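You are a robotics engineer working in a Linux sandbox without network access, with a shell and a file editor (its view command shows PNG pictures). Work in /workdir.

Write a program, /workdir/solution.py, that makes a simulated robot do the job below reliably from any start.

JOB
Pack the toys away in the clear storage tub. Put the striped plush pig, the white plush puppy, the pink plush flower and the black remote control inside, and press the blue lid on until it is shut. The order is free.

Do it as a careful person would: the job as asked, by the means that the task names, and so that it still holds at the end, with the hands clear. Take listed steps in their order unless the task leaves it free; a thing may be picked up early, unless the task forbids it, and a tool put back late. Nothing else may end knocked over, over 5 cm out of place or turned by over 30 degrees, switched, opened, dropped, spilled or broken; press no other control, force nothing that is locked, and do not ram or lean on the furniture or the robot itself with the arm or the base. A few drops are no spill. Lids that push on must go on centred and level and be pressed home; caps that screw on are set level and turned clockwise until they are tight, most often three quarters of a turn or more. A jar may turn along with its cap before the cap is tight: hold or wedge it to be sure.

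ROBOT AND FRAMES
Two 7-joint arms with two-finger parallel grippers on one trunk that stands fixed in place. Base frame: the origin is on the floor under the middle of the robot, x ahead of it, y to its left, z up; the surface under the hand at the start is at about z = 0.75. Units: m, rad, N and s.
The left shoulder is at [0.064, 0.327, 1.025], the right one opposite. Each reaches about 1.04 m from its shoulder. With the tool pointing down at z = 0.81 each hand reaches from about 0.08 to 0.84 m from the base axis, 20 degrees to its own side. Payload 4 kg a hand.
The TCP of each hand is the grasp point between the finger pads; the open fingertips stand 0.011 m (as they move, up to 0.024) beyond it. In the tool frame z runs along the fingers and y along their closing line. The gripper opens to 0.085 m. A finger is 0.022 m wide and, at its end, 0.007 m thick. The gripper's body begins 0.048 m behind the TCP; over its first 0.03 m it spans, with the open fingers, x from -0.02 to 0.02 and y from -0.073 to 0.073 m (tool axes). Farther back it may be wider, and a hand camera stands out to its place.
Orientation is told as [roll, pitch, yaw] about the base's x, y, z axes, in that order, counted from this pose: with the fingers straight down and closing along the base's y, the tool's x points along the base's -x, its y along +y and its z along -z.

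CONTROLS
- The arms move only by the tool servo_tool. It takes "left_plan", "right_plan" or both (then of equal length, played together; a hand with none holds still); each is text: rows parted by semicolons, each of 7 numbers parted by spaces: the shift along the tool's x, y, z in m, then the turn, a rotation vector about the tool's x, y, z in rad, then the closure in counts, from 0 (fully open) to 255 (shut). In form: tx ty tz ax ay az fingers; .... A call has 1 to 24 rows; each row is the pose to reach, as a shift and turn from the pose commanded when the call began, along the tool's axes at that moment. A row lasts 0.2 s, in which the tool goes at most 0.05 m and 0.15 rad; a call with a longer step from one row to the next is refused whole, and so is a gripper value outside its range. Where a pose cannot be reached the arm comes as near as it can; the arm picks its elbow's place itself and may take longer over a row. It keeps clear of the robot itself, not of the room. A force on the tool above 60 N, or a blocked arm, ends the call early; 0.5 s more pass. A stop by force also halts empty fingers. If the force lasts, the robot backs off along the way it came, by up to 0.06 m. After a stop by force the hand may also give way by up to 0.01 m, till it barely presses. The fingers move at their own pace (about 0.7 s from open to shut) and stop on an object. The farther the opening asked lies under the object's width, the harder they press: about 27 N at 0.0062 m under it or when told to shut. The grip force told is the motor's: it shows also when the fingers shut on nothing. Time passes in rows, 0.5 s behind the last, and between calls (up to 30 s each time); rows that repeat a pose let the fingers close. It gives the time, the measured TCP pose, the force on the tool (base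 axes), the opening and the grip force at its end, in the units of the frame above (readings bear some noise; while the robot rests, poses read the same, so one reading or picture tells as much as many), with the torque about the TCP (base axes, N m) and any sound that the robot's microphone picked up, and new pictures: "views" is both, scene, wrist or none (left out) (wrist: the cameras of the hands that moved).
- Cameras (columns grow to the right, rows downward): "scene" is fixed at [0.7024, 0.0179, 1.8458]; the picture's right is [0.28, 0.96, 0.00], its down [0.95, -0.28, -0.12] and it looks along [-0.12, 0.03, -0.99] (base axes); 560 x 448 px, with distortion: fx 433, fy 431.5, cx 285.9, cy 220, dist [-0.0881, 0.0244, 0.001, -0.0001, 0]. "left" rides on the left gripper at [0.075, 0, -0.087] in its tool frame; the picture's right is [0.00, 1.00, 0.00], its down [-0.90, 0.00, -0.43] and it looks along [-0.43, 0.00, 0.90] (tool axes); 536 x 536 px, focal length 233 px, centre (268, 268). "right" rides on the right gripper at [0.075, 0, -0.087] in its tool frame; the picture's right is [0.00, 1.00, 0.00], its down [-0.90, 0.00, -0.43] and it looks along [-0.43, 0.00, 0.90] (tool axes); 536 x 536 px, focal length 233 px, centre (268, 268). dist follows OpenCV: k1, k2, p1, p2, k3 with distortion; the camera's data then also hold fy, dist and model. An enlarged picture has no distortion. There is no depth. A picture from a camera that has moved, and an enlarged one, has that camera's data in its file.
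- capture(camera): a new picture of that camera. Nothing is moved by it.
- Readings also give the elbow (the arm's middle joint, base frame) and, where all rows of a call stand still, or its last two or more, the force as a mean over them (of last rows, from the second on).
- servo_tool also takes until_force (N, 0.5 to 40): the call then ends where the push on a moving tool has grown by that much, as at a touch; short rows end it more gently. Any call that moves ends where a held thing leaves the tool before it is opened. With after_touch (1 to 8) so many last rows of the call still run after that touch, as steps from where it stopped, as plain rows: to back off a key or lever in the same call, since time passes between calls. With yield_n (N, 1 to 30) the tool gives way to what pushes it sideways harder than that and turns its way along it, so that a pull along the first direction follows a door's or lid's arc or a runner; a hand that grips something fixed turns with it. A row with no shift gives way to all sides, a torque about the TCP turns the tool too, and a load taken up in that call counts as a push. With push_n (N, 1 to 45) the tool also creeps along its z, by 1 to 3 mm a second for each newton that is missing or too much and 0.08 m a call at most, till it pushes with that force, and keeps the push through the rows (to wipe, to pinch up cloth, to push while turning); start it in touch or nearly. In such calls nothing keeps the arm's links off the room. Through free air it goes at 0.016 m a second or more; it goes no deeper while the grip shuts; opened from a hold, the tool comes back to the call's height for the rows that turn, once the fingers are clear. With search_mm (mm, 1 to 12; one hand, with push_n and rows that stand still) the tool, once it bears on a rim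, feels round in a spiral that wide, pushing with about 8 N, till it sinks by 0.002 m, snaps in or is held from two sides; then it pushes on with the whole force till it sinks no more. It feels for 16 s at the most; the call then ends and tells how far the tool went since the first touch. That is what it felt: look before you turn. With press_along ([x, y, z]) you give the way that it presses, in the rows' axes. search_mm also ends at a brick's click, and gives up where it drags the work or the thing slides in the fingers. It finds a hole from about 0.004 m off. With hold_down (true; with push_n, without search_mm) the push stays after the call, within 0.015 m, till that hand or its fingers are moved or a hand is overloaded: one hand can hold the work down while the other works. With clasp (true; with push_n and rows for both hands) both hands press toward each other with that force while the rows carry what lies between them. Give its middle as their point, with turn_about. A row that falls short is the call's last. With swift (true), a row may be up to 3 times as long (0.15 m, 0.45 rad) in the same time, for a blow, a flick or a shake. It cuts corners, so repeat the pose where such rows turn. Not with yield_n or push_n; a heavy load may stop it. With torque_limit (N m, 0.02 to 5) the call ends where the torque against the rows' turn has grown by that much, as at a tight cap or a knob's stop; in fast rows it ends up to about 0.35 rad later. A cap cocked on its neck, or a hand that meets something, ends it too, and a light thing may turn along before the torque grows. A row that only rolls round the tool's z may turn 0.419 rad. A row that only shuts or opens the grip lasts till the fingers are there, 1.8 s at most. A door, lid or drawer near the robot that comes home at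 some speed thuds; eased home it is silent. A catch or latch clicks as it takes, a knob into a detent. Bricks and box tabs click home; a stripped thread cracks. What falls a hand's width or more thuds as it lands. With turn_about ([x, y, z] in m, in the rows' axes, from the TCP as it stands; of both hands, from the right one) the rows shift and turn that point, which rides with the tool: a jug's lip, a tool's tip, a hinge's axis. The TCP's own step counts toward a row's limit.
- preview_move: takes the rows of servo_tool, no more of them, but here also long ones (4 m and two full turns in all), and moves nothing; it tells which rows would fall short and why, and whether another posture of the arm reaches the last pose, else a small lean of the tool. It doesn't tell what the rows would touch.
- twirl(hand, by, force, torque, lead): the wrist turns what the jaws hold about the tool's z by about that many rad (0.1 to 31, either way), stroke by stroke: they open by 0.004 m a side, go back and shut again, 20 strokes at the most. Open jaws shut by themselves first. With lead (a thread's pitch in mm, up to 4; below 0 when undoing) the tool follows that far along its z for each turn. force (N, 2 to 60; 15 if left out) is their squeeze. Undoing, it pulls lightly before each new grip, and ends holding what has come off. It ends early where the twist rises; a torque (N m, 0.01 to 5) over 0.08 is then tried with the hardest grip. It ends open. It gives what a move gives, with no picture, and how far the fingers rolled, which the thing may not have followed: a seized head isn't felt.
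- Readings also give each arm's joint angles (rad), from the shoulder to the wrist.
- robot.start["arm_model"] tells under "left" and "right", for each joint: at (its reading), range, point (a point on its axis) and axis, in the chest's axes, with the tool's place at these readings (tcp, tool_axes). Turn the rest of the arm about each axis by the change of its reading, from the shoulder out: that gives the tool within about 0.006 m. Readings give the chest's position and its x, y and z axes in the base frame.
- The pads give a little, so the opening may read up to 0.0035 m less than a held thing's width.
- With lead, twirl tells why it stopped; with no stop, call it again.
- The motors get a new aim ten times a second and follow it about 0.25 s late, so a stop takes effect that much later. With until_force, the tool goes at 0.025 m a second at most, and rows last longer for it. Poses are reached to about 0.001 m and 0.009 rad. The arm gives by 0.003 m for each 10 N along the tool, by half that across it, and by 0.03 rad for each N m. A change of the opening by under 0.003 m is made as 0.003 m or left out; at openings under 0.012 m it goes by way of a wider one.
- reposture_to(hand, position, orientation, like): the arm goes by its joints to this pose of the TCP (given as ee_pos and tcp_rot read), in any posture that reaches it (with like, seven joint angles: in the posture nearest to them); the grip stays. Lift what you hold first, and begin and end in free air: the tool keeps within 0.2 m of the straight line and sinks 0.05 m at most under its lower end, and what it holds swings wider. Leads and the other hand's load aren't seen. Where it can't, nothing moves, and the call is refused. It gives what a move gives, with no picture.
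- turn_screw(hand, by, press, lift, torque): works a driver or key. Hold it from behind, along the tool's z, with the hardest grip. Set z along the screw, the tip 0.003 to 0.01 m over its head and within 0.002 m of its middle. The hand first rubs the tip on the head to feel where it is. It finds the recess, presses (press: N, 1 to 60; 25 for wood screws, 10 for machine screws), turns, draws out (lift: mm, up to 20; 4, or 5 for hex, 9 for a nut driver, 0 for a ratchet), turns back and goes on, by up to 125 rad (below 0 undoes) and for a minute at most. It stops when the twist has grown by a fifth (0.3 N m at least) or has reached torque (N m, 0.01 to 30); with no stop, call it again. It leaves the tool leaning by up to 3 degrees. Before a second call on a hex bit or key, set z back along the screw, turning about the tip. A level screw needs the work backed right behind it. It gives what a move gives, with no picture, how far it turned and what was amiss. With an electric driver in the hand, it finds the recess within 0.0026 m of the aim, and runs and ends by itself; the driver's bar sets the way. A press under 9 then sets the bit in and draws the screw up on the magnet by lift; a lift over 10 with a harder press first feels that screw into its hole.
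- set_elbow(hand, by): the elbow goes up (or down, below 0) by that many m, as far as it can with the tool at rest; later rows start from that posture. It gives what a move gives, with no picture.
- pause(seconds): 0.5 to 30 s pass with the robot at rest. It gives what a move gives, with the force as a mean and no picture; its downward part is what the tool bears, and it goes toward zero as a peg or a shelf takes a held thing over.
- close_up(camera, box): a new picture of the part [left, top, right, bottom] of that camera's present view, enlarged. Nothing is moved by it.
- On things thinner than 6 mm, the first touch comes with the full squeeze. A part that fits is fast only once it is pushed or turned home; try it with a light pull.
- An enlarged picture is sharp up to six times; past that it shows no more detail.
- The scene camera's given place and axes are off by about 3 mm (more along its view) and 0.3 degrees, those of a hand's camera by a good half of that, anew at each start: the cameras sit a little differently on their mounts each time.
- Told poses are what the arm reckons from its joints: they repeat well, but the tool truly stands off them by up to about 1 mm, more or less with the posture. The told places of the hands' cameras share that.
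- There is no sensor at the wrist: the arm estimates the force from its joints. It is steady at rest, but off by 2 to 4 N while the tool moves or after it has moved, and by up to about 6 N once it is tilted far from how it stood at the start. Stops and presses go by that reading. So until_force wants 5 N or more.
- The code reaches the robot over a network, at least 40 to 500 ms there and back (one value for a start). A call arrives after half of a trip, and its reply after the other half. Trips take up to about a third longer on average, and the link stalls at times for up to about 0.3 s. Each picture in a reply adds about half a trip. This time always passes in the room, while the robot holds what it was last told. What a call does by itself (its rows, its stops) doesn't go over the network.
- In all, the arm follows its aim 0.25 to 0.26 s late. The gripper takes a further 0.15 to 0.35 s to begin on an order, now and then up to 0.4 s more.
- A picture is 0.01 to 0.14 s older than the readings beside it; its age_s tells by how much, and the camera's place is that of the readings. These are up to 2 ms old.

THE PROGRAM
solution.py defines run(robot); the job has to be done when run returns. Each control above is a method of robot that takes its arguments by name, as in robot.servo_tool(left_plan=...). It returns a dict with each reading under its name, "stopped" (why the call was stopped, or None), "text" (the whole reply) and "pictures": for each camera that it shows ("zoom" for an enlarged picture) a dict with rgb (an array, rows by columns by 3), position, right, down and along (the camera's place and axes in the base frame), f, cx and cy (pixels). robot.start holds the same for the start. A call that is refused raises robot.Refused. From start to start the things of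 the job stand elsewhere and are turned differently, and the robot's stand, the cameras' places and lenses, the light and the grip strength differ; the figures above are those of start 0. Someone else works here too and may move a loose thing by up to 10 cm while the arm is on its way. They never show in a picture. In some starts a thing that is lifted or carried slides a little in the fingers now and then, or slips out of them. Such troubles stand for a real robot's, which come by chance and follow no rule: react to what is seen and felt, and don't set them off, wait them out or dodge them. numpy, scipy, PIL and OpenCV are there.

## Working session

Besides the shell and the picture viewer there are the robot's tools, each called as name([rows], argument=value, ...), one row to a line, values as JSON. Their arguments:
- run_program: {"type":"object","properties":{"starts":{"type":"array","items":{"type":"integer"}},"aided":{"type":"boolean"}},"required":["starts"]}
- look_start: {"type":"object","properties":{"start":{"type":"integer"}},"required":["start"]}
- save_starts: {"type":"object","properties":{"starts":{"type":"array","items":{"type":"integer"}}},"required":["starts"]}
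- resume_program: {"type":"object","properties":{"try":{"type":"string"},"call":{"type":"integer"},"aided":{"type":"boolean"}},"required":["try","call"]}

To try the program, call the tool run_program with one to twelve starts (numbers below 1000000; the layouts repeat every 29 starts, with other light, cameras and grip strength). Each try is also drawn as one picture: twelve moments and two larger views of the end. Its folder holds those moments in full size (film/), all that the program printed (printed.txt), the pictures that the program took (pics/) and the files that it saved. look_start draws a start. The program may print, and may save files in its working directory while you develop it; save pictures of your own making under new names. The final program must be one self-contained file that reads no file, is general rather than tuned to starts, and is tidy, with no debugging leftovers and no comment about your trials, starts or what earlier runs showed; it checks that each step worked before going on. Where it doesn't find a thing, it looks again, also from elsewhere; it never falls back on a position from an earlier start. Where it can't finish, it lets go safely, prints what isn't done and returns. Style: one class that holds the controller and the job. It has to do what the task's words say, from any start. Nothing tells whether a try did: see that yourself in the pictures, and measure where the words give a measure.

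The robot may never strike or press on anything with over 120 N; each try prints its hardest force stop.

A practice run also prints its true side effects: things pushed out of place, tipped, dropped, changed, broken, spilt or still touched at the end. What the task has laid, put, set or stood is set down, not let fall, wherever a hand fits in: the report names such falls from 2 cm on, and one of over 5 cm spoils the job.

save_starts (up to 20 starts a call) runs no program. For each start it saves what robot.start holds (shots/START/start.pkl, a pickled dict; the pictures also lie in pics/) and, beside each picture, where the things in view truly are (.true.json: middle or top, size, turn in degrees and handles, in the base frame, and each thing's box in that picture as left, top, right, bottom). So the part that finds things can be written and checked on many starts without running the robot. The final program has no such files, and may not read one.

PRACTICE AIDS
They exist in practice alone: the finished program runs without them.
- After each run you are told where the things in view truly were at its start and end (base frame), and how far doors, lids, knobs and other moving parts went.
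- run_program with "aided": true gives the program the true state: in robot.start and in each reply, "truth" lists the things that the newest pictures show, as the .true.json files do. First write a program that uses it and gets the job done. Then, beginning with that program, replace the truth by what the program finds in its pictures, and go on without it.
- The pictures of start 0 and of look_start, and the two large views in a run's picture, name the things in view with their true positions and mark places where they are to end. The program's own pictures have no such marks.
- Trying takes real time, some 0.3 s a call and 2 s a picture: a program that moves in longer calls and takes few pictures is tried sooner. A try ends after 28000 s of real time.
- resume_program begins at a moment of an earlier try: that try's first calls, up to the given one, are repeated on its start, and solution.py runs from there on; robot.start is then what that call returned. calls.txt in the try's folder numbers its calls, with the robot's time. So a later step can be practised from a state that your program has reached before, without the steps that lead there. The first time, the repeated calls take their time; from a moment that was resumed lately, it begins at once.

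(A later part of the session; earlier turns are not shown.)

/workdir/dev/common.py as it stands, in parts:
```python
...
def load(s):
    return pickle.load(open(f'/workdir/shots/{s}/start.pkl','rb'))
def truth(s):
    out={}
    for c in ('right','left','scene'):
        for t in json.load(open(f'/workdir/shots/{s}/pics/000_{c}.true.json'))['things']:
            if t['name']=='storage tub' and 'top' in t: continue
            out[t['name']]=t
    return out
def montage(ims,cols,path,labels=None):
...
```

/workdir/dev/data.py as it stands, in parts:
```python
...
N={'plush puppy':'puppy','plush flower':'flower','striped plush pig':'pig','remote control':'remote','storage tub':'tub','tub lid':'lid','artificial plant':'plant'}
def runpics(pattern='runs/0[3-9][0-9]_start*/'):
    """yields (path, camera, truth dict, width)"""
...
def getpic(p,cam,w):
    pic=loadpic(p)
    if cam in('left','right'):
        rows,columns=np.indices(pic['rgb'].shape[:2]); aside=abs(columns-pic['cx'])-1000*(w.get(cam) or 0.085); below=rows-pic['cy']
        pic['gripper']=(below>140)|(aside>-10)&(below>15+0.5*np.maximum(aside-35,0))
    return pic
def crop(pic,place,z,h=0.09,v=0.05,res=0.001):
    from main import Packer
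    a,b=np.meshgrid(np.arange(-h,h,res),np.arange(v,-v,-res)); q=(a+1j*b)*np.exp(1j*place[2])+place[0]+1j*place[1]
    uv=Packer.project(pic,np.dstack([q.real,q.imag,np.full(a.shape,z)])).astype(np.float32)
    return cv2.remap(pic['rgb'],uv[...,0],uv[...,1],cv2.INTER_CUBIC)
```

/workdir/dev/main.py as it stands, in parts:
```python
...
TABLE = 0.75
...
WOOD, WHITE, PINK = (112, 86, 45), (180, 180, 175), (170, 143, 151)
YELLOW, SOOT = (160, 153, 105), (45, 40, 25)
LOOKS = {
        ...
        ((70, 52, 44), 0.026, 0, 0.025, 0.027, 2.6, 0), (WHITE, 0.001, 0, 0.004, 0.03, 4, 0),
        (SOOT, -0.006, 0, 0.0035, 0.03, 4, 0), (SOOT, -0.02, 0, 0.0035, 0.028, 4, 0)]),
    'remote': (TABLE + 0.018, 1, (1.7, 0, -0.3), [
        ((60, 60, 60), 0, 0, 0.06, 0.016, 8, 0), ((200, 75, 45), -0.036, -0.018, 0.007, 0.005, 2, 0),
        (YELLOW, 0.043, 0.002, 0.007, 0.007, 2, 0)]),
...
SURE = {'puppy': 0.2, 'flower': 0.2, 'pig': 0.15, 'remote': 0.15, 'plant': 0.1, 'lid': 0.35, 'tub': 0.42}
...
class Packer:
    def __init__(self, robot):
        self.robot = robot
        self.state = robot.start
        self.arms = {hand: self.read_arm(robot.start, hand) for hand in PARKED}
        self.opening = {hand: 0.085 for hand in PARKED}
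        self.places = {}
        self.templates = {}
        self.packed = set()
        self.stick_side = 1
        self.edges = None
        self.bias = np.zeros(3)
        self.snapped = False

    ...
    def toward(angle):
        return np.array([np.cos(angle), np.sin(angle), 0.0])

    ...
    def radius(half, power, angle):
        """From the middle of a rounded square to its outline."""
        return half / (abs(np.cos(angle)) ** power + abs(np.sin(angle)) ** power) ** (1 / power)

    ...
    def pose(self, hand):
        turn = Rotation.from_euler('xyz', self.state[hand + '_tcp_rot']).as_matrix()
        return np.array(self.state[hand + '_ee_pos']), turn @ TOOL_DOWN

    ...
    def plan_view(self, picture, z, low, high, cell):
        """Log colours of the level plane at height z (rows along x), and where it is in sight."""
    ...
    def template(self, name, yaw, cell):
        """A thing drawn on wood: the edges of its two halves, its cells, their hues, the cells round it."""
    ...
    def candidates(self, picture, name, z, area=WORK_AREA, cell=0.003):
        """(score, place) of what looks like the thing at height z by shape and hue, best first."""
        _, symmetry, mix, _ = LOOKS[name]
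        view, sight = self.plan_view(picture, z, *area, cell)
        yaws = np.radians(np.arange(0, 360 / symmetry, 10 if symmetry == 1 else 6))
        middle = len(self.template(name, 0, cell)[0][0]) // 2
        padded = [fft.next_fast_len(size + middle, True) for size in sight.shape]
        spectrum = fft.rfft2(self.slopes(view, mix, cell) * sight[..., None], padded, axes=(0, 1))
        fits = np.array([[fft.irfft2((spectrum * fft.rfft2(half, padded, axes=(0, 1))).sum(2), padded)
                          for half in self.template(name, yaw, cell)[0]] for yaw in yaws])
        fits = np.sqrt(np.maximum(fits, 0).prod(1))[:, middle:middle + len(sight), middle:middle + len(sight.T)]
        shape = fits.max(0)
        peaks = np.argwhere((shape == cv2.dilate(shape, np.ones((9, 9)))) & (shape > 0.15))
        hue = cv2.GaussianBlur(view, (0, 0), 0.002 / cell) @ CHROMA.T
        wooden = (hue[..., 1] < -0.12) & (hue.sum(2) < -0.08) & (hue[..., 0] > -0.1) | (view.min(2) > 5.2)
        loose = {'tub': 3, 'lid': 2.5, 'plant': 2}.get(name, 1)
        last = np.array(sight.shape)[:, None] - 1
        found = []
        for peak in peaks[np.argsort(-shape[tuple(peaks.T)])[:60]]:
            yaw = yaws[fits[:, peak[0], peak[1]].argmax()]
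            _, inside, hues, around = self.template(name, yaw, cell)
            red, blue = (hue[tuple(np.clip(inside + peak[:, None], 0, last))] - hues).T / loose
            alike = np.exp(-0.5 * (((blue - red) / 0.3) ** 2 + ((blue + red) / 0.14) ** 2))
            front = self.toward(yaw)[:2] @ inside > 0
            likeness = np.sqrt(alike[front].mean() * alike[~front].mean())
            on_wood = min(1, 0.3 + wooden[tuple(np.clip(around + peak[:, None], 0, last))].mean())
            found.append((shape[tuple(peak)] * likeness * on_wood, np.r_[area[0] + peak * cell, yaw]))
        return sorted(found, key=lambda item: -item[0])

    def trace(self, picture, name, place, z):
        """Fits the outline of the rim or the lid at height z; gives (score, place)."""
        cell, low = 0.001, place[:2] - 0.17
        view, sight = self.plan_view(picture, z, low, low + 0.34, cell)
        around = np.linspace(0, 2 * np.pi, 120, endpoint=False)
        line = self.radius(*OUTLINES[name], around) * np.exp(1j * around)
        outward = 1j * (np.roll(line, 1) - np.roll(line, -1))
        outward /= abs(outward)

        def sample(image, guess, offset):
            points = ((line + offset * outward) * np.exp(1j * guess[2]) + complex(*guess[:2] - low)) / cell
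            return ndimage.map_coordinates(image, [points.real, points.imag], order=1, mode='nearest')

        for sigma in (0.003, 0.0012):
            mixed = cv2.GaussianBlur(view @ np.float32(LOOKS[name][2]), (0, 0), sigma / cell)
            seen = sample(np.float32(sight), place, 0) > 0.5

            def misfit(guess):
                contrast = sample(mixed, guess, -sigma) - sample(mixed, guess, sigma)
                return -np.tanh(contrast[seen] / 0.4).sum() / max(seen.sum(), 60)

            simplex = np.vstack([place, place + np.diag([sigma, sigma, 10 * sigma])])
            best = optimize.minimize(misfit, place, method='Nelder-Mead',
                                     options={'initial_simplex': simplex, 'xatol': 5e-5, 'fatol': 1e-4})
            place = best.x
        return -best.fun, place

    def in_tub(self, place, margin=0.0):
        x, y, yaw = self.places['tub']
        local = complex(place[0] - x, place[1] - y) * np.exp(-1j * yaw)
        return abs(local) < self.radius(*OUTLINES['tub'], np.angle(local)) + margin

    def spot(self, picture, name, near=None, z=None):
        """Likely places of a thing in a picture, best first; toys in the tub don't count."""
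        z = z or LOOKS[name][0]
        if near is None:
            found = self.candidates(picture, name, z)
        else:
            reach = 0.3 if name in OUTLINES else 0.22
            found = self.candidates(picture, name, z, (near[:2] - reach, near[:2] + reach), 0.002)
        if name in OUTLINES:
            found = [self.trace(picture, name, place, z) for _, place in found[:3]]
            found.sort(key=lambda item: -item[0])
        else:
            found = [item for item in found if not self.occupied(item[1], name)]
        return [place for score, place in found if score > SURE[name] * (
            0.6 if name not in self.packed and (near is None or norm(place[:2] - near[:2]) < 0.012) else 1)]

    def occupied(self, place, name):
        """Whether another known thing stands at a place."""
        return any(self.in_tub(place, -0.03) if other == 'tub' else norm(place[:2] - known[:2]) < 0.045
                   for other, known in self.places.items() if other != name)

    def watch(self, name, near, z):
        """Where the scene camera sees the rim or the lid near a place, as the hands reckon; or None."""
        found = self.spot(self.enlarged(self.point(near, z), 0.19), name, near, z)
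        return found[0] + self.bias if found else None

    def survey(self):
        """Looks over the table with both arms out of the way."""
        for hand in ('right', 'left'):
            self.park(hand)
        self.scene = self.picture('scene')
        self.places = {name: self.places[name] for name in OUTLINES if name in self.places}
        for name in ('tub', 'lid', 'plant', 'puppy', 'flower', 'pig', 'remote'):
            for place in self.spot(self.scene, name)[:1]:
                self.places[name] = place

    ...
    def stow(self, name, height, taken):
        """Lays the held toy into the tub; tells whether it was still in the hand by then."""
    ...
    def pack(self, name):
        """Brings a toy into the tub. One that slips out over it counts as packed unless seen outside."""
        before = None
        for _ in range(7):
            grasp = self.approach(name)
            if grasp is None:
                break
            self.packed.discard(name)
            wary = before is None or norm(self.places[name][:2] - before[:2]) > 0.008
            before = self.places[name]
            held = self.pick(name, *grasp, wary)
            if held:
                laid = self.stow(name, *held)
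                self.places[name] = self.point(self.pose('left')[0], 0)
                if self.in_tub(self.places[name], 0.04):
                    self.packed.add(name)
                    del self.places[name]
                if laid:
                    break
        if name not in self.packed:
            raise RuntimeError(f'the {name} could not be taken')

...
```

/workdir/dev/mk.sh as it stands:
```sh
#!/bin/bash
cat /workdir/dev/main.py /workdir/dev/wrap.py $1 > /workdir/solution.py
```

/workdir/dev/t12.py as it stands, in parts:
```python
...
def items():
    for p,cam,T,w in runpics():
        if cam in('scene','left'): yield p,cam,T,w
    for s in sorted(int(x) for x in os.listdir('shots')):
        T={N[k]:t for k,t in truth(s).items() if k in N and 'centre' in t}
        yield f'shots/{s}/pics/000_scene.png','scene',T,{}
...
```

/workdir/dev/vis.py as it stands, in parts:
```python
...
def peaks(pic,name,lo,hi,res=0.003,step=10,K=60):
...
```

View /workdir/v/a.png

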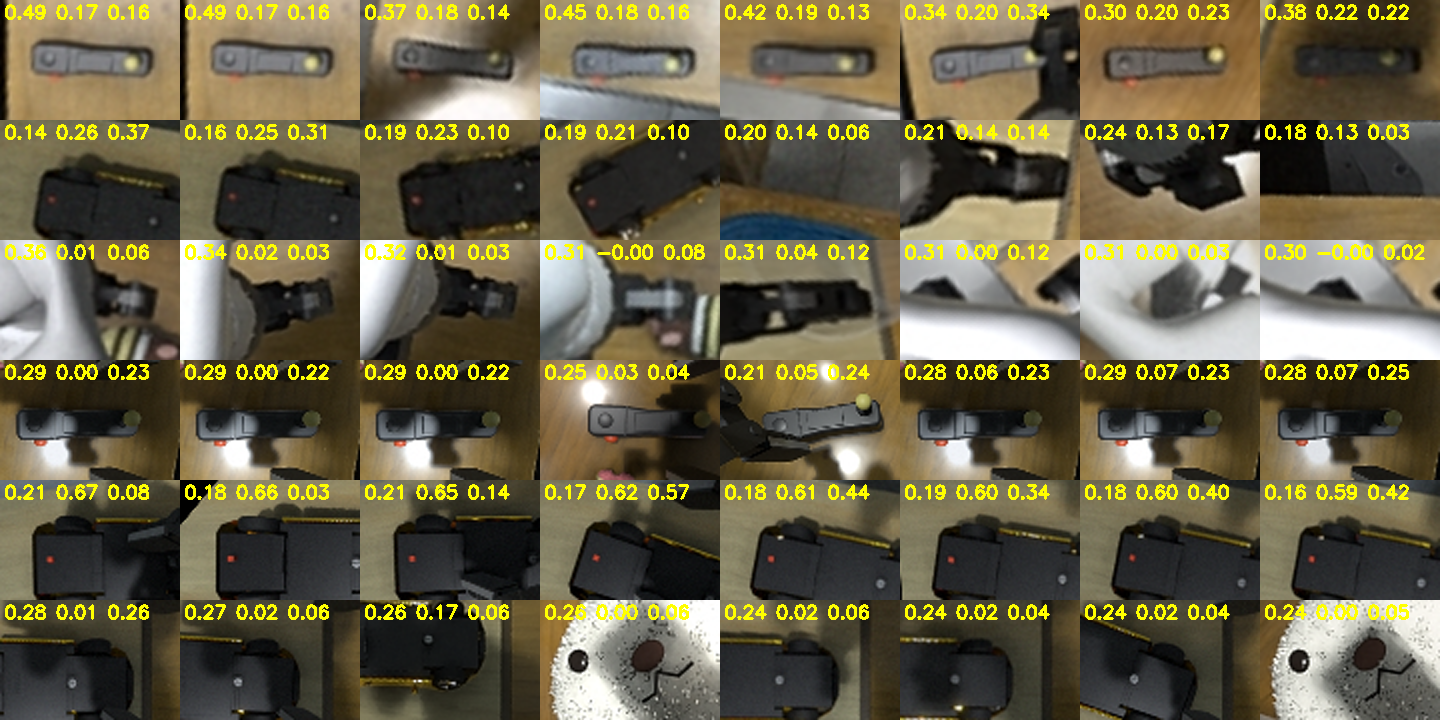

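```bash
cd /workdir; cat > dev/t14.py <<'EOF'
from data import *
import main
from main import *
from multiprocessing import Pool
cv2.setNumThreads(1)
D=pickle.load(open('v/cands.pkl','rb'))
class R: start=load(0)
P=Packer(R)
META={p:(cam,T,w) for p,cam,T,w in runpics()}
def trace(picture,place,z,mix,L=0.06,W=0.016,pw=6,sig=(0.005,0.002)):
    self=P; cell,low=0.001,place[:2]-0.11
    view,sight=self.plan_view(picture,z,low,low+0.22,cell)
    around=np.linspace(0,2*np.pi,120,endpoint=False)
    line=self.radius(1,pw,around)*(L*np.cos(around)+1j*W*np.sin(around))
    outward=1j*(np.roll(line,1)-np.roll(line,-1)); outward/=abs(outward)
    def sample(image,guess,offset):
        points=((line+offset*outward)*np.exp(1j*guess[2])+complex(*guess[:2]-low))/cell
        return ndimage.map_coordinates(image,[points.real,points.imag],order=1,mode='nearest')
    for sigma in sig:
        mixed=cv2.GaussianBlur(view@np.float32(mix),(0,0),sigma/cell)
        seen=sample(np.float32(sight),place,0)>0.5
        def misfit(guess):
            contrast=sample(mixed,guess,-sigma)-sample(mixed,guess,sigma)
            return -np.tanh(contrast[seen]/0.4).sum()/max(seen.sum(),60)
        simplex=np.vstack([place,place+np.diag([sigma,sigma,10*sigma])])
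        best=optimize.minimize(misfit,place,method='Nelder-Mead',options={'initial_simplex':simplex,'xatol':5e-5,'fatol':1e-4})
        place=best.x
    return -best.fun,place
def work(d):
    if d['p'] in META: cam,T,w=META[d['p']]
    else: cam,w='scene',{}; T={N[k]:t for k,t in truth(int(d['p'].split('/')[1])).items() if k in N and 'centre' in t}
    pic=getpic(d['p'],cam,w); out=[]
    for mix in MIX:
        s,pl=trace(pic,d['place'],0.768,mix); out.append((s,1e3*norm(pl[:2]-T['remote']['centre'][:2]) if 'remote' in T else 999))
    return out
MIX=[(-2,0,2),(-3,0,3),(-5,0,5),(-3,0,2.7),(-2,-2,4)]
if __name__=='__main__':
  with Pool(2) as pool:
    for cam in('scene','left'):
        T=[d for d in D if d['name']=='remote' and d['cam']==cam and d['e']<0.02 and d['dy']<0.3 and not d['intub'] and not d['held']]
        F=[d for d in D if d['name']=='remote' and d['cam']==cam and d['e']>0.07 and not d['intub'] and not d['held'] and d['score']>0.14]
        F=[d for d in F if not(d['p'].startswith('shots') and (d['place'][0]<0.62))][::2]
        a=np.array(pool.map(work,T)); b=np.array(pool.map(work,F))
        for k,m in enumerate(MIX):
            print(cam,m,len(T),np.percentile(a[:,k,0],[0,3,10,50]).round(2),'err',np.percentile(a[:,k,1],[50,90,100]).round(),len(F),np.percentile(b[:,k,0],[50,90,98,100]).round(2))
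        print([(T[i]['p'][5:-4],a[i,1].round(2).tolist()) for i in np.argsort(a[:,1,0])[:4]]); print([(F[i]['p'][5:-4],F[i]['place'][:2].round(2).tolist()) for i in np.argsort(-b[:,1,0])[:4]])
EOF
time OMP_NUM_THREADS=1 OPENBLAS_NUM_THREADS=1 python3 dev/t14.py
```

```text
scene (-2, 0, 2) 44 [0.18 0.2  0.26 0.5 ] err [ 6. 10. 21.] 124 [0.31 0.51 0.54 0.55]
scene (-3, 0, 3) 44 [0.26 0.28 0.36 0.65] err [ 6. 11. 21.] 124 [0.38 0.62 0.64 0.65]
scene (-5, 0, 5) 44 [0.38 0.41 0.52 0.79] err [ 6. 10. 20.] 124 [0.46 0.71 0.74 0.74]
scene (-3, 0, 2.7) 44 [0.23 0.33 0.43 0.68] err [ 6. 10. 19.] 124 [0.39 0.59 0.61 0.61]
scene (-2, -2, 4) 44 [0.28 0.3  0.4  0.66] err [ 6. 11. 21.] 124 [0.4  0.65 0.66 0.68]
[('/4/pics/000_scene', [0.26, 9.68]), ('036_start6/pics/005_scene', [0.28, 9.17]), ('/66/pics/000_scene', [0.3, 7.61]), ('/6/pics/000_scene', [0.32, 10.0])]
[('035_start4/pics/005_scene', [0.84, 0.05]), ('036_start4/pics/005_scene', [0.84, 0.05]), ('/40/pics/000_scene', [0.79, 0.1]), ('/67/pics/000_scene', [0.89, 0.1])]
left (-2, 0, 2) 56 [0.49 0.58 0.68 0.77] err [ 2.  3. 19.] 385 [0.35 0.49 0.55 0.67]
left (-3, 0, 3) 56 [0.55 0.61 0.78 0.86] err [ 2.  4. 18.] 385 [0.4  0.58 0.64 0.83]
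left (-5, 0, 5) 56 [0.68 0.74 0.86 0.94] err [ 3.  4. 18.] 385 [0.47 0.66 0.72 0.92]
left (-3, 0, 2.7) 56 [0.58 0.63 0.79 0.88] err [ 2.  3. 18.] 385 [0.39 0.56 0.61 0.81]
left (-2, -2, 4) 56 [0.59 0.65 0.79 0.88] err [ 2.  6. 17.] 385 [0.42 0.59 0.66 0.87]
[('040_start10/pics/014_left', [0.55, 4.65]), ('036_start3/pics/037_left', [0.61, 17.69]), ('036_start3/pics/016_left', [0.61, 17.54]), ('036_start4/pics/011_left', [0.64, 16.97])]
[('036_start7/pics/126_left', [0.33, 0.18]), ('036_start7/pics/133_left', [0.42, -0.06]), ('036_start4/pics/033_left', [0.82, 0.05]), ('036_start10/pics/106_left', [0.8, 0.02])]
real	0m24.707s
user	0m44.660s
sys	0m2.681s
```

```bash
cd /workdir; cat > dev/t15.py <<'EOF'
from data import *
D=pickle.load(open('v/cands.pkl','rb'))
a,b=np.meshgrid(np.arange(-0.09,0.09,0.002),np.arange(0.06,-0.06,-0.002))
away=np.hypot(np.maximum(abs(a)-0.06,0),np.maximum(abs(b)-0.016,0))
def feats(d):
    view=np.log(np.float32(d['crop'])+12); v=cv2.GaussianBlur(view,(0,0),1)
    hue=v@np.array([[1,-1,0],[0,-1,1]],np.float32).T
    wooden=(hue[...,1]<-0.12)&(hue.sum(2)<-0.08)&(hue[...,0]>-0.1)|(view.min(2)>5.2)
    ring=abs(away-0.011)<0.005
    l,r=wooden[ring&(b>0)].mean(),wooden[ring&(b<0)].mean()
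    red=hue[...,0]; red=(red-cv2.GaussianBlur(red,(0,0),4))[(abs(a+0.036)<0.02)&(abs(b+0.018)<0.006)].max()
    y=-hue.sum(2); y=(y-cv2.GaussianBlur(y,(0,0),4))[np.hypot(a-0.046,b)<0.02].max()
    return d['score'],wooden[ring].mean(),min(l,r),red,y
for cam in('scene','left'):
    T=[d for d in D if d['name']=='remote' and d['cam']==cam and d['e']<0.02 and d['dy']<0.3 and not d['intub'] and not d['held']]
    F=[d for d in D if d['name']=='remote' and d['cam']==cam and d['e']>0.07 and not d['intub'] and not d['other'] and not d['held'] and d['score']>0.08]
    t=np.array([feats(d) for d in T]); f=np.array([feats(d) for d in F])
    print(cam,'true\n',np.percentile(t,[0,3,10,50],axis=0).T[1:].round(2).tolist(),'\nfalse\n',np.percentile(f,[50,90,98,100],axis=0).T[1:].round(2).tolist())
    for nm,g in (('side',lambda x:x[:,0]*np.minimum(1,x[:,2]/0.55)),('side*red',lambda x:x[:,0]*np.minimum(1,x[:,2]/0.55)*np.clip(x[:,3]/0.16,0.5,1)),):
        st,sf=g(t),g(f); print(nm,np.sort(st)[:5].round(2),np.sort(sf)[::-1][:8].round(2)); print('  ',[T[i]['p'][5:-4] for i in np.argsort(st)[:3]],[(F[i]['p'][5:-4],F[i]['place'][:2].round(2).tolist()) for i in np.argsort(-sf)[:5]])
EOF
python3 dev/t15.py
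```

```text
scene true
 [[0.15, 0.42, 0.46, 0.78], [0.07, 0.21, 0.28, 0.67], [0.17, 0.17, 0.18, 0.23], [0.12, 0.12, 0.13, 0.16]] 
false
 [[0.57, 0.84, 0.95, 0.97], [0.34, 0.72, 0.9, 0.94], [0.03, 0.07, 0.11, 0.25], [0.07, 0.15, 0.2, 0.33]]
side [0.03 0.1  0.16 0.16 0.16] [0.34 0.32 0.32 0.31 0.31 0.31 0.3  0.28]
   ['/36/pics/000_scene', '036_start6/pics/005_scene', '036_start3/pics/005_scene'] [('/60/pics/000_scene', [0.41, 0.19]), ('/60/pics/000_scene', [0.43, 0.18]), ('/102/pics/000_scene', [0.44, -0.1]), ('/41/pics/000_scene', [0.57, 0.54]), ('/71/pics/000_scene', [0.22, 0.4])]
side*red [0.03 0.1  0.16 0.16 0.16] [0.18 0.17 0.17 0.16 0.16 0.16 0.16 0.16]
   ['/36/pics/000_scene', '036_start6/pics/005_scene', '036_start3/pics/005_scene'] [('/60/pics/000_scene', [0.47, -0.32]), ('/60/pics/000_scene', [0.41, 0.19]), ('/37/pics/000_scene', [0.96, 0.53]), ('/60/pics/000_scene', [0.43, 0.18]), ('/102/pics/000_scene', [0.44, -0.1])]
left true
 [[0.71, 0.74, 0.79, 0.89], [0.54, 0.56, 0.59, 0.81], [0.04, 0.29, 0.34, 0.42], [0.17, 0.18, 0.19, 0.23]] 
false
 [[0.55, 0.82, 0.93, 0.99], [0.33, 0.73, 0.89, 0.98], [0.04, 0.11, 0.48, 0.61], [0.1, 0.19, 0.48, 0.94]]
side [0.21 0.21 0.25 0.27 0.28] [0.23 0.23 0.22 0.22 0.22 0.22 0.22 0.22]
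   ['036_start8/pics/011_left', '040_start11/pics/009_left', '036_start10/pics/015_left'] [('036_start10/pics/060_left', [0.69, 0.03]), ('040_start5/pics/133_left', [0.86, 0.52]), ('035_start4/pics/086_left', [0.39, 0.11]), ('036_start10/pics/053_left', [0.79, 0.0]), ('040_start12/pics/076_left', [0.89, 0.1])]
side*red [0.1  0.21 0.25 0.27 0.28] [0.19 0.18 0.18 0.17 0.17 0.17 0.17 0.17]
   ['036_start8/pics/011_left', '040_start11/pics/009_left', '036_start10/pics/015_left'] [('040_start5/pics/152_left', [0.84, 0.48]), ('040_start5/pics/170_left', [0.85, 0.63]), ('040_start5/pics/196_left', [0.85, 0.64]), ('040_start5/pics/126_left', [0.84, 0.62]), ('040_start5/pics/170_left', [0.83, 0.64])]
```

```bash
cd /workdir; sed -n 1,135p runs/040_start13/log.txt | grep -v "capture\|cand \|trace\|lowtrc" | cut -c1-150 | grep "==\|~\|!\|TOUCH\|plan" | head -70; echo; sed -n 225,242p runs/040_start13/log.txt | grep -v capture | cut -c1-130
```

```text
== survey []
== approach ['remote']
    plan [0.276  0.043  0.7724] head -1.75 lean 0.25 roll 0.00 gap 0.135
    plan [0.27   0.043  0.7724] head -1.75 lean 0.25 roll 0.00 gap 0.139
== pick ['remote', True]
    ~ remote [0.269, 0.042, 0.761] -> [0.277, 0.083, 0.973] yaw 81.0 tilt 0 top None
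== stow ['remote', np.float64(0.7788)]
== find ['left', 'tub']
    ~ remote [0.277, 0.083, 0.973] -> [0.495, 0.336, 0.973] yaw -178.0 tilt 11 top None
    ~ remote [0.495, 0.336, 0.973] -> [0.652, 0.304, 0.941] yaw -156.0 tilt 11 top None
    ~ remote [0.652, 0.304, 0.941] -> [0.66, 0.301, 0.884] yaw -155.0 tilt 12 top None
    ~ remote [0.66, 0.301, 0.884] -> [0.662, 0.301, 0.768] yaw -156.0 tilt 12 top None
    ~ remote [0.662, 0.301, 0.768] -> [0.661, 0.302, 0.764] yaw -156.0 tilt 0 top None
== approach ['flower']
    plan [ 0.6577 -0.0571  0.7664] head -0.63 lean 0.25 roll 0.00 gap 0.017
    plan [ 0.6537 -0.0571  0.7664] head -0.63 lean 0.25 roll 0.00 gap 0.012
== pick ['flower', True]
    ~ flower [0.642, -0.049, 0.768] -> [0.64, -0.044, 0.777] yaw None tilt None top 0.803
    ~ flower [0.64, -0.044, 0.777] -> [0.607, -0.02, 0.988] yaw None tilt None top 1.013
== stow ['flower', np.float64(0.7788)]
== find ['left', 'tub']
    ~ flower [0.607, -0.02, 0.988] -> [0.469, 0.34, 0.985] yaw None tilt None top 1.014
    ~ flower [0.469, 0.34, 0.985] -> [0.625, 0.35, 0.959] yaw None tilt None top 0.986
    ~ flower [0.625, 0.35, 0.959] -> [0.629, 0.357, 0.899] yaw None tilt None top 0.925
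    ~ flower [0.629, 0.357, 0.899] -> [0.63, 0.357, 0.789] yaw None tilt None top 0.816
    ~ remote [0.661, 0.302, 0.764] -> [0.663, 0.296, 0.764] yaw -159.0 tilt 0 top None
    ~ flower [0.63, 0.357, 0.789] -> [0.634, 0.363, 0.771] yaw None tilt None top 0.79
== approach ['pig']
    plan [ 0.45   -0.107   0.7664] head -1.75 lean 0.25 roll 0.00 gap 0.154
    plan [ 0.462  -0.103   0.7664] head -1.75 lean 0.25 roll 0.00 gap 0.143
== pick ['pig', True]
== approach ['pig']
    plan [ 0.45   -0.097   0.7664] head -1.75 lean 0.25 roll 0.00 gap 0.146
    plan [ 0.46   -0.103   0.7664] head -1.75 lean 0.25 roll 0.00 gap 0.144
== pick ['pig', np.False_]
    ~ pig [0.45, -0.104, 0.776] -> [0.459, -0.108, 0.775] yaw None tilt None top 0.807
    ~ pig [0.459, -0.108, 0.775] -> [0.466, -0.069, 0.985] yaw None tilt None top 1.018
== stow ['pig', np.float64(0.7779)]
== find ['left', 'tub']
    ~ pig [0.466, -0.069, 0.985] -> [0.494, 0.338, 0.987] yaw None tilt None top 1.02
    ~ pig [0.494, 0.338, 0.987] -> [0.631, 0.296, 0.956] yaw None tilt None top 0.987
    ~ pig [0.631, 0.296, 0.956] -> [0.64, 0.293, 0.896] yaw None tilt None top 0.928
    ~ pig [0.64, 0.293, 0.896] -> [0.64, 0.294, 0.807] yaw None tilt None top 0.838
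    ! drive stick 25.0
    ~ pig [0.64, 0.294, 0.807] -> [0.645, 0.301, 0.809] yaw None tilt None top 0.842
    ~ flower [0.634, 0.363, 0.771] -> [0.631, 0.367, 0.771] yaw None tilt None top 0.789
    ~ pig [0.645, 0.301, 0.809] -> [0.626, 0.31, 0.801] yaw None tilt None top 0.832

    cand remote 0.23[0.611 0.294 5.76 ] 0.19[0.685 0.288 6.109] err mm [-53.   8.] 118.0 deg
    cand tub 0.55[0.645 0.337 0.419] 0.24[0.675 0.351 0.524] err mm [ 1.6 -1.3] 1.0 deg
    trace tub 0.79 [0.6442 0.3368 0.3959] err mm [ 1.2 -1.2] -0.3 deg
    plan [0.727  0.42   0.7774] head 0.15 lean -0.15 roll 0.15 gap -0.022
[90] 172s servo l [0.5405, 0.4558, 0.9701] w 0.0852 F [0.9, 0.2, 0.5]  
[91] reposture_to REFUSED it found no way there; nothing moved
[92] 175s servo l [0.7207, 0.4447, 0.9499] w 0.0852 F [0.2, -0.5, 1.0]  ['left hand out of reach, approached as far as the arm can
    cand remote 0.19[0.707 0.4   2.443] 0.16[0.723 0.382 1.92 ] err mm [ 43. 114.] -72.0 deg
    cand tub 0.47[0.644 0.337 0.419] 0.19[0.758 0.349 0.314] err mm [ 1.2 -1.2] 1.0 deg
    lowtrc tub 0.67 [0.6434 0.3369 0.4068] err mm [ 0.4 -1.1] 0.3 deg
    lowtrc tub 0.15 [0.7567 0.3507 0.3414] err mm [113.7  12.7] -3.4 deg
    lowtrc tub 0.22 [0.6906 0.3484 1.6069] err mm [47.6 10.4] -20.9 deg
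    plan [0.707  0.4    0.7724] head -0.70 lean 0.25 roll 0.00 gap -0.070
== find ['left', 'tub']
[94] 176s servo l [0.7196, 0.4455, 0.9558] w 0.0852 F [-0.5, -0.8, 0.8]  ['left hand out of reach, approached as far as the arm ca
[95] 182s repos l [0.4858, 0.3365, 0.9899] w 0.0852 F [0.6, 0.4, 1.7] [-0.0 0.1 0.0 2.1 -0.0 0.5 0.0] e1.44 
```

```bash
cd /workdir; grep "cand remote" runs/040_start13/log.txt | head -4 | cut -c1-120; cat > dev/t11.py <<'EOF'
from data import *
D=pickle.load(open('v/cands.pkl','rb'))
META={p:(cam,T,w) for p,cam,T,w in runpics()}
best={}
for d in D:
    if d['name']=='pig' and d['cam']=='left' and d['e']<0.025 and not d['intub'] and not d['held'] and d['p'] not in best: best[d['p']]=d
S=sorted(best.values(),key=lambda d:-d['e']); print([round(d['e']*1e3) for d in S])
ims=[];lab=[]
for d in S[:12]+S[-6:]:
    cam,T,w=META[d['p']]; pic=getpic(d['p'],cam,w); t=T['pig']['centre']; pl=[t[0],t[1],d['place'][2]]
    im=crop(pic,pl,0.785,0.09,0.06,0.0007); e=complex(*(d['place'][:2]-t[:2]))*np.exp(-1j*pl[2])
    cv2.drawMarker(im,(int((0.09+e.real)/0.0007),int((0.06-e.imag)/0.0007)),(0,255,255)); cv2.drawMarker(im,(128,85),(255,0,0),1,10)
    c=complex(*(pic['position'][:2]-t[:2]))*np.exp(-1j*pl[2])
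    ims.append(im); lab.append('%.2f c %.2f %.2f %.2f'%(d['score'],c.real,c.imag,pic['position'][2]))
montage(ims,6,'v/a.png',lab)
EOF
python3 dev/t11.py
```

```text
    cand remote 0.40[0.276 0.043 4.538] 0.20[0.84  0.109 2.094] err mm [7. 1.] 178.0 deg
    cand remote 0.29[0.27  0.043 4.538] 0.20[0.232 0.077 0.175] err mm [1. 1.] 178.0 deg
    cand remote 0.32[0.272 0.045 1.396] 0.17[0.24  0.001 0.   ] err mm [3. 3.] -2.0 deg
    cand remote 0.18[0.648 0.301 6.109] 0.17[0.675 0.298 6.109] err mm [-16.  15.] 138.0 deg
[19, 14, 13, 11, 10, 10, 10, 10, 10, 10, 10, 10, 10, 10, 10, 9, 9, 9, 9, 9, 9, 9, 9, 9, 9, 8, 8, 8, 8, 8, 8, 7, 7, 7, 7, 7, 6, 6, 6, 6, 6, 5, 5, 5, 5, 5, 5, 5, 4, 4, 4, 4, 4, 4, 4, 4, 4, 4, 3, 3, 3, 3, 2, 2, 1]
```

View /workdir/v/a.png

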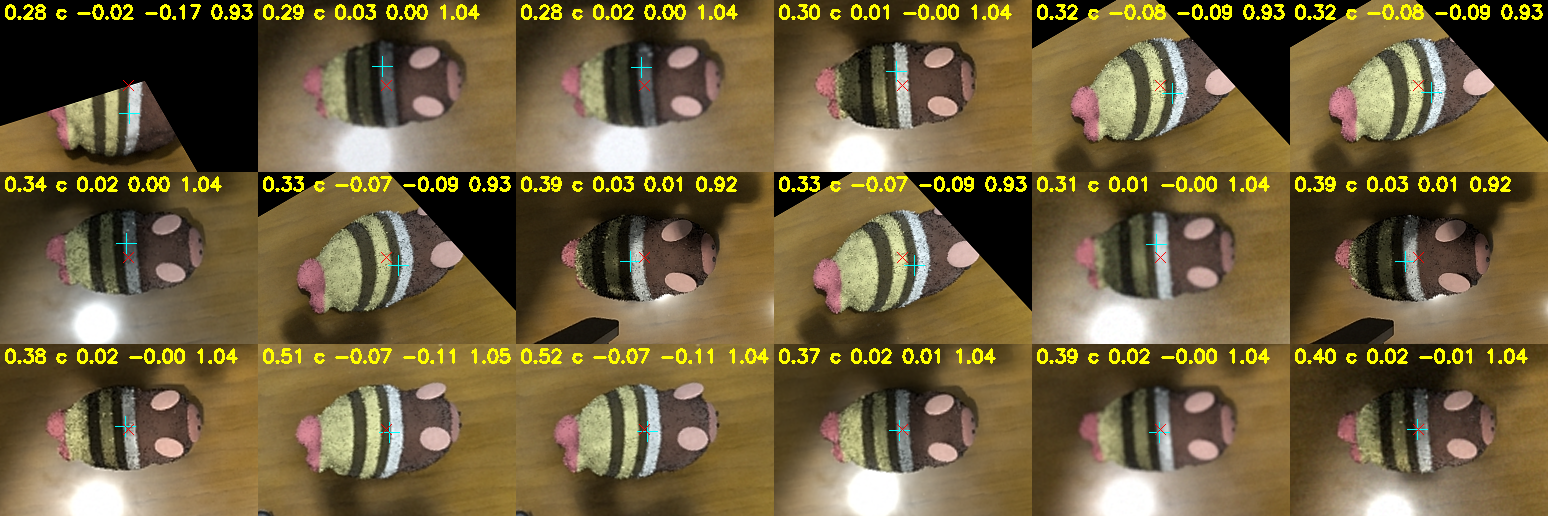

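```bash
cd /workdir; cat > dev/ed.py <<'EOF'
class Ed:
    def __init__(s,f='/workdir/dev/main.py'): s.f=f; s.s=open(f).read()
    def rep(s,a,b,new):
        assert s.s.count(a)==1,(a,s.s.count(a))
        i=s.s.index(a); j=s.s.index(b,i); s.s=s.s[:i]+new+s.s[j:]
    def sub(s,a,new):
        assert s.s.count(a)==1,(a,s.s.count(a))
        s.s=s.s.replace(a,new)
    def save(s):
        import ast; ast.parse(s.s); open(s.f,'w').write(s.s)
EOF
cat > dev/e1.py <<'EOF'
from ed import Ed
e=Ed()
e.sub('''        (SOOT, -0.006, 0, 0.0035, 0.03, 4, 0), (SOOT, -0.02, 0, 0.0035, 0.028, 4, 0)]),''','''        (SOOT, -0.006, 0, 0.0035, 0.03, 4, 0), (SOOT, -0.02, 0, 0.0035, 0.028, 4, 0),
        (SKIN, 0.028, 0.017, 0.01, 0.007, 2, 0.3), (SKIN, 0.028, -0.017, 0.01, 0.007, 2, -0.3)]),''')
e.sub("YELLOW, SOOT = (160, 153, 105), (45, 40, 25)","YELLOW, SOOT, SKIN = (160, 153, 105), (45, 40, 25), (170, 130, 115)\nRED_BUTTON = (-0.0365, -0.018)")
e.sub("((200, 75, 45), -0.036, -0.018, 0.007, 0.005, 2, 0)","((200, 75, 45), *RED_BUTTON, 0.007, 0.005, 2, 0)")
e.rep("        last = np.array(sight.shape)[:, None] - 1\n","    def trace(self",'''        redness = (hue[..., 0] - cv2.GaussianBlur(hue[..., 0], (0, 0), 0.008 / cell)) * sight
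        last = np.array(sight.shape)[:, None] - 1
        found = []
        for peak in peaks[np.argsort(-shape[tuple(peaks.T)])[:60]]:
            turn = fits[:, peak[0], peak[1]].argmax()
            score, place = shape[tuple(peak)], np.r_[area[0] + peak * cell, yaws[turn]]
            if name == 'remote':
                red, along, turn = max((*self.red_button(redness, peak, yaws[k], cell), k)
                                       for k in (turn, (turn + len(yaws) // 2) % len(yaws)))
                score *= np.clip(red / 0.17, 0.4, 1)
                place = np.r_[place[:2], yaws[turn]] + (red > 0.12) * along * self.toward(yaws[turn])
                peak = np.int32(np.round((place[:2] - area[0]) / cell))
            _, inside, hues, around = self.template(name, yaws[turn], cell)
            red, blue = (hue[tuple(np.clip(inside + peak[:, None], 0, last))] - hues).T / loose
            alike = np.exp(-0.5 * (((blue - red) / 0.3) ** 2 + ((blue + red) / 0.14) ** 2))
            front = self.toward(place[2])[:2] @ inside > 0
            likeness = np.sqrt(alike[front].mean() * alike[~front].mean())
            on_wood = min(1, 0.3 + wooden[tuple(np.clip(around + peak[:, None], 0, last))].mean())
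            found.append((score * likeness * on_wood, place))
        return sorted(found, key=lambda item: -item[0])

    @staticmethod
    def red_button(redness, peak, yaw, cell):
        """How red the remote's button shows, and how far lengthwise from where the outline puts it."""
        along = np.arange(-0.018, 0.019, 0.001)
        local = along[:, None] + complex(*RED_BUTTON) + 1j * np.arange(-0.006, 0.007, 0.002)
        cells = complex(*peak) + local * np.exp(1j * yaw) / cell
        red = ndimage.map_coordinates(redness, [cells.real, cells.imag], order=1).max(1)
        return red.max(), along[red >= red.max() - 0.05].mean()

''')
e.rep("            found = [item for item in found if not self.occupied(item[1], name)]","    def watch(self",'''            found = [item for item in found if self.possible(name, item[1])]
        return [place for score, place in found
                if score > SURE[name] * (0.6 if near is None or norm(place[:2] - near[:2]) < 0.012 else 1)]

    def possible(self, name, place):
        """No other thing stands at the place; for a toy that was lifted, the table has changed there."""
        for other, known in self.places.items():
            if other == 'tub':
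                if self.in_tub(place, -0.01 if name in self.lifted else -0.03):
                    return False
            elif other != name and norm(place[:2] - known[:2]) < 0.045:
                return False
        return name not in self.lifted or self.change(place) > 0.08

    def change(self, place):
        """How much the scene camera's view of a place differs from its first."""
        first, now = (self.plan_view(picture, TABLE + 0.02, place[:2] - 0.02, place[:2] + 0.02, 0.004)[0]
                      for picture in (self.first_scene, self.scene))
        return abs(now - first).mean()

''')
e.sub("        self.packed = set()\n","        self.lifted = set()\n        self.packed = set()\n        self.first_scene = self.scene = None\n")
e.sub("        self.scene = self.picture('scene')\n","        self.scene = self.picture('scene')\n        self.first_scene = self.first_scene or self.scene\n")
e.rep("            if held:\n                laid","        if name not in self.packed:\n            raise",'''            if held:
                self.lifted.add(name)
                laid = self.stow(name, *held)
                del self.places[name]
                if self.in_tub(self.pose('left')[0], 0.04):
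                    self.packed.add(name)
                if laid:
                    break
''')
e.save()
EOF
python3 dev/e1.py; cat > dev/t16.py <<'EOF'
from data import *
D=pickle.load(open('v/cands.pkl','rb'))
for name in('remote','pig','flower','puppy'):
  for cam in('scene','hover','close'):
    S=[d for d in D if d['name']==name and (d['cam']=='scene' if cam=='scene' else d['cam']=='left' and (d['h']>1.0)==(cam=='hover')) and not d['intub'] and not d['held'] and not d['other']]
    if not S: continue
    b={}
    for d in S:
        if d['e']<0.03 and d['p'] not in b and (cam=='scene' or norm_xy(d)<0.09): b[d['p']]=d
    T=list(b.values()); F=[d for d in S if d['e']>0.09 and not(d['p'].startswith('shots') and d['place'][0]<0.62)]
    if not T: continue
    print(name,cam,len(T),np.percentile([d['score'] for d in T],[0,3,10,50]).round(2),'err',np.percentile([d['e']*1e3 for d in T],[50,90,100]).round(),'flips',sum(d['dy']>0.4 for d in T),'| false',len(F),np.percentile([d['score'] for d in F] or [0],[50,90,98,100]).round(2))
EOF
sed -i 's/^D=pickle/import functools\n@functools.cache\ndef campos(p): return json.load(open(p[:-4]+".json"))["position"]\nnorm_xy=lambda d:np.hypot(*(d["place"][:2]-campos(d["p"])[:2]))\nD=pickle/' dev/t16.py
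python3 dev/t16.py; OMP_NUM_THREADS=1 OPENBLAS_NUM_THREADS=1 python3 dev/t12.py; python3 dev/t16.py | grep "remote\|pig"
```

```text
remote scene 98 [0.19 0.23 0.26 0.34] err [ 6. 11. 30.] flips 55 | false 243 [0.19 0.23 0.26 0.28]
remote hover 30 [0.12 0.16 0.32 0.41] err [ 2.  5. 30.] flips 2 | false 659 [0.16 0.2  0.22 0.26]
remote close 23 [0.23 0.23 0.26 0.29] err [ 9. 15. 21.] flips 4 | false 186 [0.14 0.19 0.23 0.28]
pig scene 101 [0.15 0.21 0.25 0.41] err [ 6. 11. 15.] flips 0 | false 258 [0.12 0.14 0.14 0.15]
pig hover 24 [0.08 0.08 0.27 0.34] err [ 6. 13. 24.] flips 0 | false 390 [0.07 0.1  0.12 0.14]
pig close 19 [0.05 0.19 0.31 0.34] err [ 8. 10. 25.] flips 0 | false 124 [0.06 0.08 0.08 0.09]
flower scene 103 [0.35 0.4  0.47 0.63] err [ 6.  9. 16.] flips 0 | false 220 [0.08 0.2  0.22 0.23]
flower hover 24 [0.07 0.1  0.12 0.64] err [ 3.  6. 27.] flips 0 | false 132 [0.05 0.06 0.07 0.08]
flower close 14 [0.46 0.46 0.47 0.5 ] err [2. 4. 5.] flips 0 | false 18 [0.05 0.06 0.08 0.09]
puppy scene 103 [0.27 0.36 0.43 0.5 ] err [ 5. 11. 17.] flips 0 | false 162 [0.16 0.19 0.2  0.21]
puppy hover 27 [0.17 0.29 0.33 0.44] err [ 2.  4. 29.] flips 0 | false 399 [0.09 0.14 0.16 0.17]
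puppy close 18 [0.27 0.29 0.31 0.35] err [4. 5. 5.] flips 0 | false 168 [0.06 0.1  0.11 0.12]
499
10365
remote scene 99 [0.09 0.15 0.28 0.37] err [ 6. 10. 30.] flips 0 | false 196 [0.09 0.13 0.18 0.19]
remote hover 31 [0.07 0.28 0.33 0.42] err [ 1.  4. 28.] flips 0 | false 543 [0.08 0.15 0.19 0.23]
remote close 23 [0.09 0.15 0.26 0.3 ] err [ 4.  5. 10.] flips 2 | false 171 [0.07 0.14 0.18 0.22]
pig scene 102 [0.15 0.19 0.26 0.43] err [ 6. 10. 17.] flips 0 | false 191 [0.11 0.12 0.13 0.14]
pig hover 22 [0.33 0.36 0.38 0.42] err [5. 6. 8.] flips 0 | false 374 [0.07 0.09 0.1  0.13]
pig close 18 [0.33 0.33 0.34 0.36] err [ 7.  9. 10.] flips 0 | false 79 [0.06 0.09 0.11 0.11]
```

```bash
cd /workdir; cat >> dev/t16.py <<'EOF'
    if name=='remote':
        f=lambda d:(d['p'][5:-4].replace('pics/','').replace('start',''),round(float(d['score']),2),round(d['e']*1e3),d['place'][:2].round(2).tolist())
        print('   low',[f(d) for d in sorted(T,key=lambda d:d['score'])[:4]]); print('   err',[f(d) for d in sorted(T,key=lambda d:-d['e']-d['dy'])[:3]]); print('   false',[f(d) for d in sorted(F,key=lambda d:-d['score'])[:5]])
EOF
python3 dev/t16.py | head -12; grep -n "out of reach" -B3 -A3 runs/040_start8/log.txt | tail -9 | cut -c1-420;  grep -n "out of reach" -B1 -A1 runs/040_start10/log.txt | tail -3 | cut -c1-320
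```

```text
remote scene 99 [0.09 0.15 0.28 0.37] err [ 6. 10. 30.] flips 0 | false 196 [0.09 0.13 0.18 0.19]
   low [('/102/000_scene', 0.09, 30, [0.19, -0.04]), ('/44/000_scene', 0.13, 7, [0.21, -0.01]), ('/15/000_scene', 0.14, 4, [0.2, -0.01]), ('/73/000_scene', 0.15, 12, [0.22, -0.02])]
   err [('/73/000_scene', 0.15, 12, [0.22, -0.02]), ('/44/000_scene', 0.13, 7, [0.21, -0.01]), ('/15/000_scene', 0.14, 4, [0.2, -0.01])]
   false [('/68/000_scene', 0.19, 740, [0.87, 0.54]), ('/37/000_scene', 0.19, 611, [0.96, 0.53]), ('/106/000_scene', 0.18, 795, [0.94, 0.53]), ('/70/000_scene', 0.18, 751, [0.96, 0.64]), ('/60/000_scene', 0.18, 581, [0.93, 0.59])]
remote hover 31 [0.07 0.28 0.33 0.42] err [ 1.  4. 28.] flips 0 | false 543 [0.08 0.15 0.19 0.23]
   low [('035_2/021_left', 0.07, 28, [0.38, 0.42]), ('035_2/024_left', 0.31, 4, [0.36, 0.42]), ('035_2/009_left', 0.32, 1, [0.4, 0.37]), ('040_13/009_left', 0.33, 3, [0.27, 0.04])]
   err [('035_2/021_left', 0.07, 28, [0.38, 0.42]), ('040_11/009_left', 0.34, 5, [0.37, 0.13]), ('040_8/009_left', 0.37, 4, [0.47, 0.16])]
   false [('040_5/120_left', 0.23, 415, [0.87, 0.59]), ('040_5/170_left', 0.22, 431, [0.84, 0.64]), ('040_5/123_left', 0.21, 421, [0.87, 0.6]), ('040_8/121_left', 0.21, 315, [0.95, 0.53]), ('040_5/184_left', 0.2, 461, [0.88, 0.65])]
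remote close 23 [0.09 0.15 0.26 0.3 ] err [ 4.  5. 10.] flips 2 | false 171 [0.07 0.14 0.18 0.22]
   low [('036_8/011_left', 0.09, 10, [0.44, 0.22]), ('036_9/011_left', 0.18, 6, [0.33, 0.03]), ('040_10/014_left', 0.26, 6, [0.42, -0.04]), ('036_10/015_left', 0.28, 2, [0.41, -0.04])]
   err [('036_8/011_left', 0.09, 10, [0.44, 0.22]), ('036_9/011_left', 0.18, 6, [0.33, 0.03]), ('040_10/014_left', 0.26, 6, [0.42, -0.04])]
   false [('040_5/099_left', 0.22, 427, [0.88, 0.6]), ('040_5/179_left', 0.21, 441, [0.87, 0.63]), ('040_5/203_left', 0.21, 465, [0.88, 0.65]), ('040_5/109_left', 0.18, 440, [0.87, 0.63]), ('040_5/099_left', 0.18, 364, [0.87, 0.51])]
258-    cand tub 0.64[0.696 0.369 0.419] 0.28[0.714 0.397 1.466] err mm [-2.3 -2.2] -2.0 deg
--
342-    trace lid 0.64 [0.6727 0.3579 0.4547] err mm [ 1.7 -2.1] 0.0 deg z 0.859 tilt 0
343-    watch lid [0.669  0.3573 0.4547] err mm [-2.  -2.7] 0.0 deg z 0.859 tilt 0 tub [0.6965 0.3683 0.4446]
344-[143] 356s servo r [0.5684, 0.3071, 0.8567] w 0.0109 F [5.9, 0.9, 7.8] [0.7 1.6 -1.0 1.3 -0.1 -1.5 2.5] e1.03 
345:[144] 359s servo r [0.5682, 0.3074, 0.8579] w 0.0304 F [4.5, -1.2, 1.1] [0.7 1.6 -0.9 1.3 -0.1 -1.5 2.5] e1.02 ["right hand out of reach, approached as far as the arm can: row 1 (row 1: the arm can't take that pose from this posture; short by 0.0 m and "]
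346-[145] 360s servo r [0.532, 0.2868, 0.8501] w 0.0304 F [5.5, 0.7, 1.0] [0.7 1.6 -0.9 1.4 -0.1 -1.7 2.5] e1.02 
347-   -> True
348-== slide_lid []
330-[133] 280s servo r [0.7746, 0.1425, 0.8569] w 0.0112 F [-2.5, -2.1, 7.3] [0.2 1.7 -0.4 0.4 1.8 -1.2 0.5] e0.99 
331:[134] 283s servo r [0.7743, 0.143, 0.8578] w 0.0304 F [0.5, -1.8, 0.2] [0.2 1.7 -0.4 0.4 1.8 -1.2 0.5] e0.99 ['right hand out of reach, approached as far as the arm can: row 1 (row 1: the arm is stretched; short by 0.0 m and 0.052 rad)']
332-[135] 284s servo r [0.7716, 0.1, 0.8485] w 0.0304 F [-1.2, 0.9, 1.0] [0.1 1.6 -0.4 0.5 1.8 -1.2 0.6] e1.00 
```

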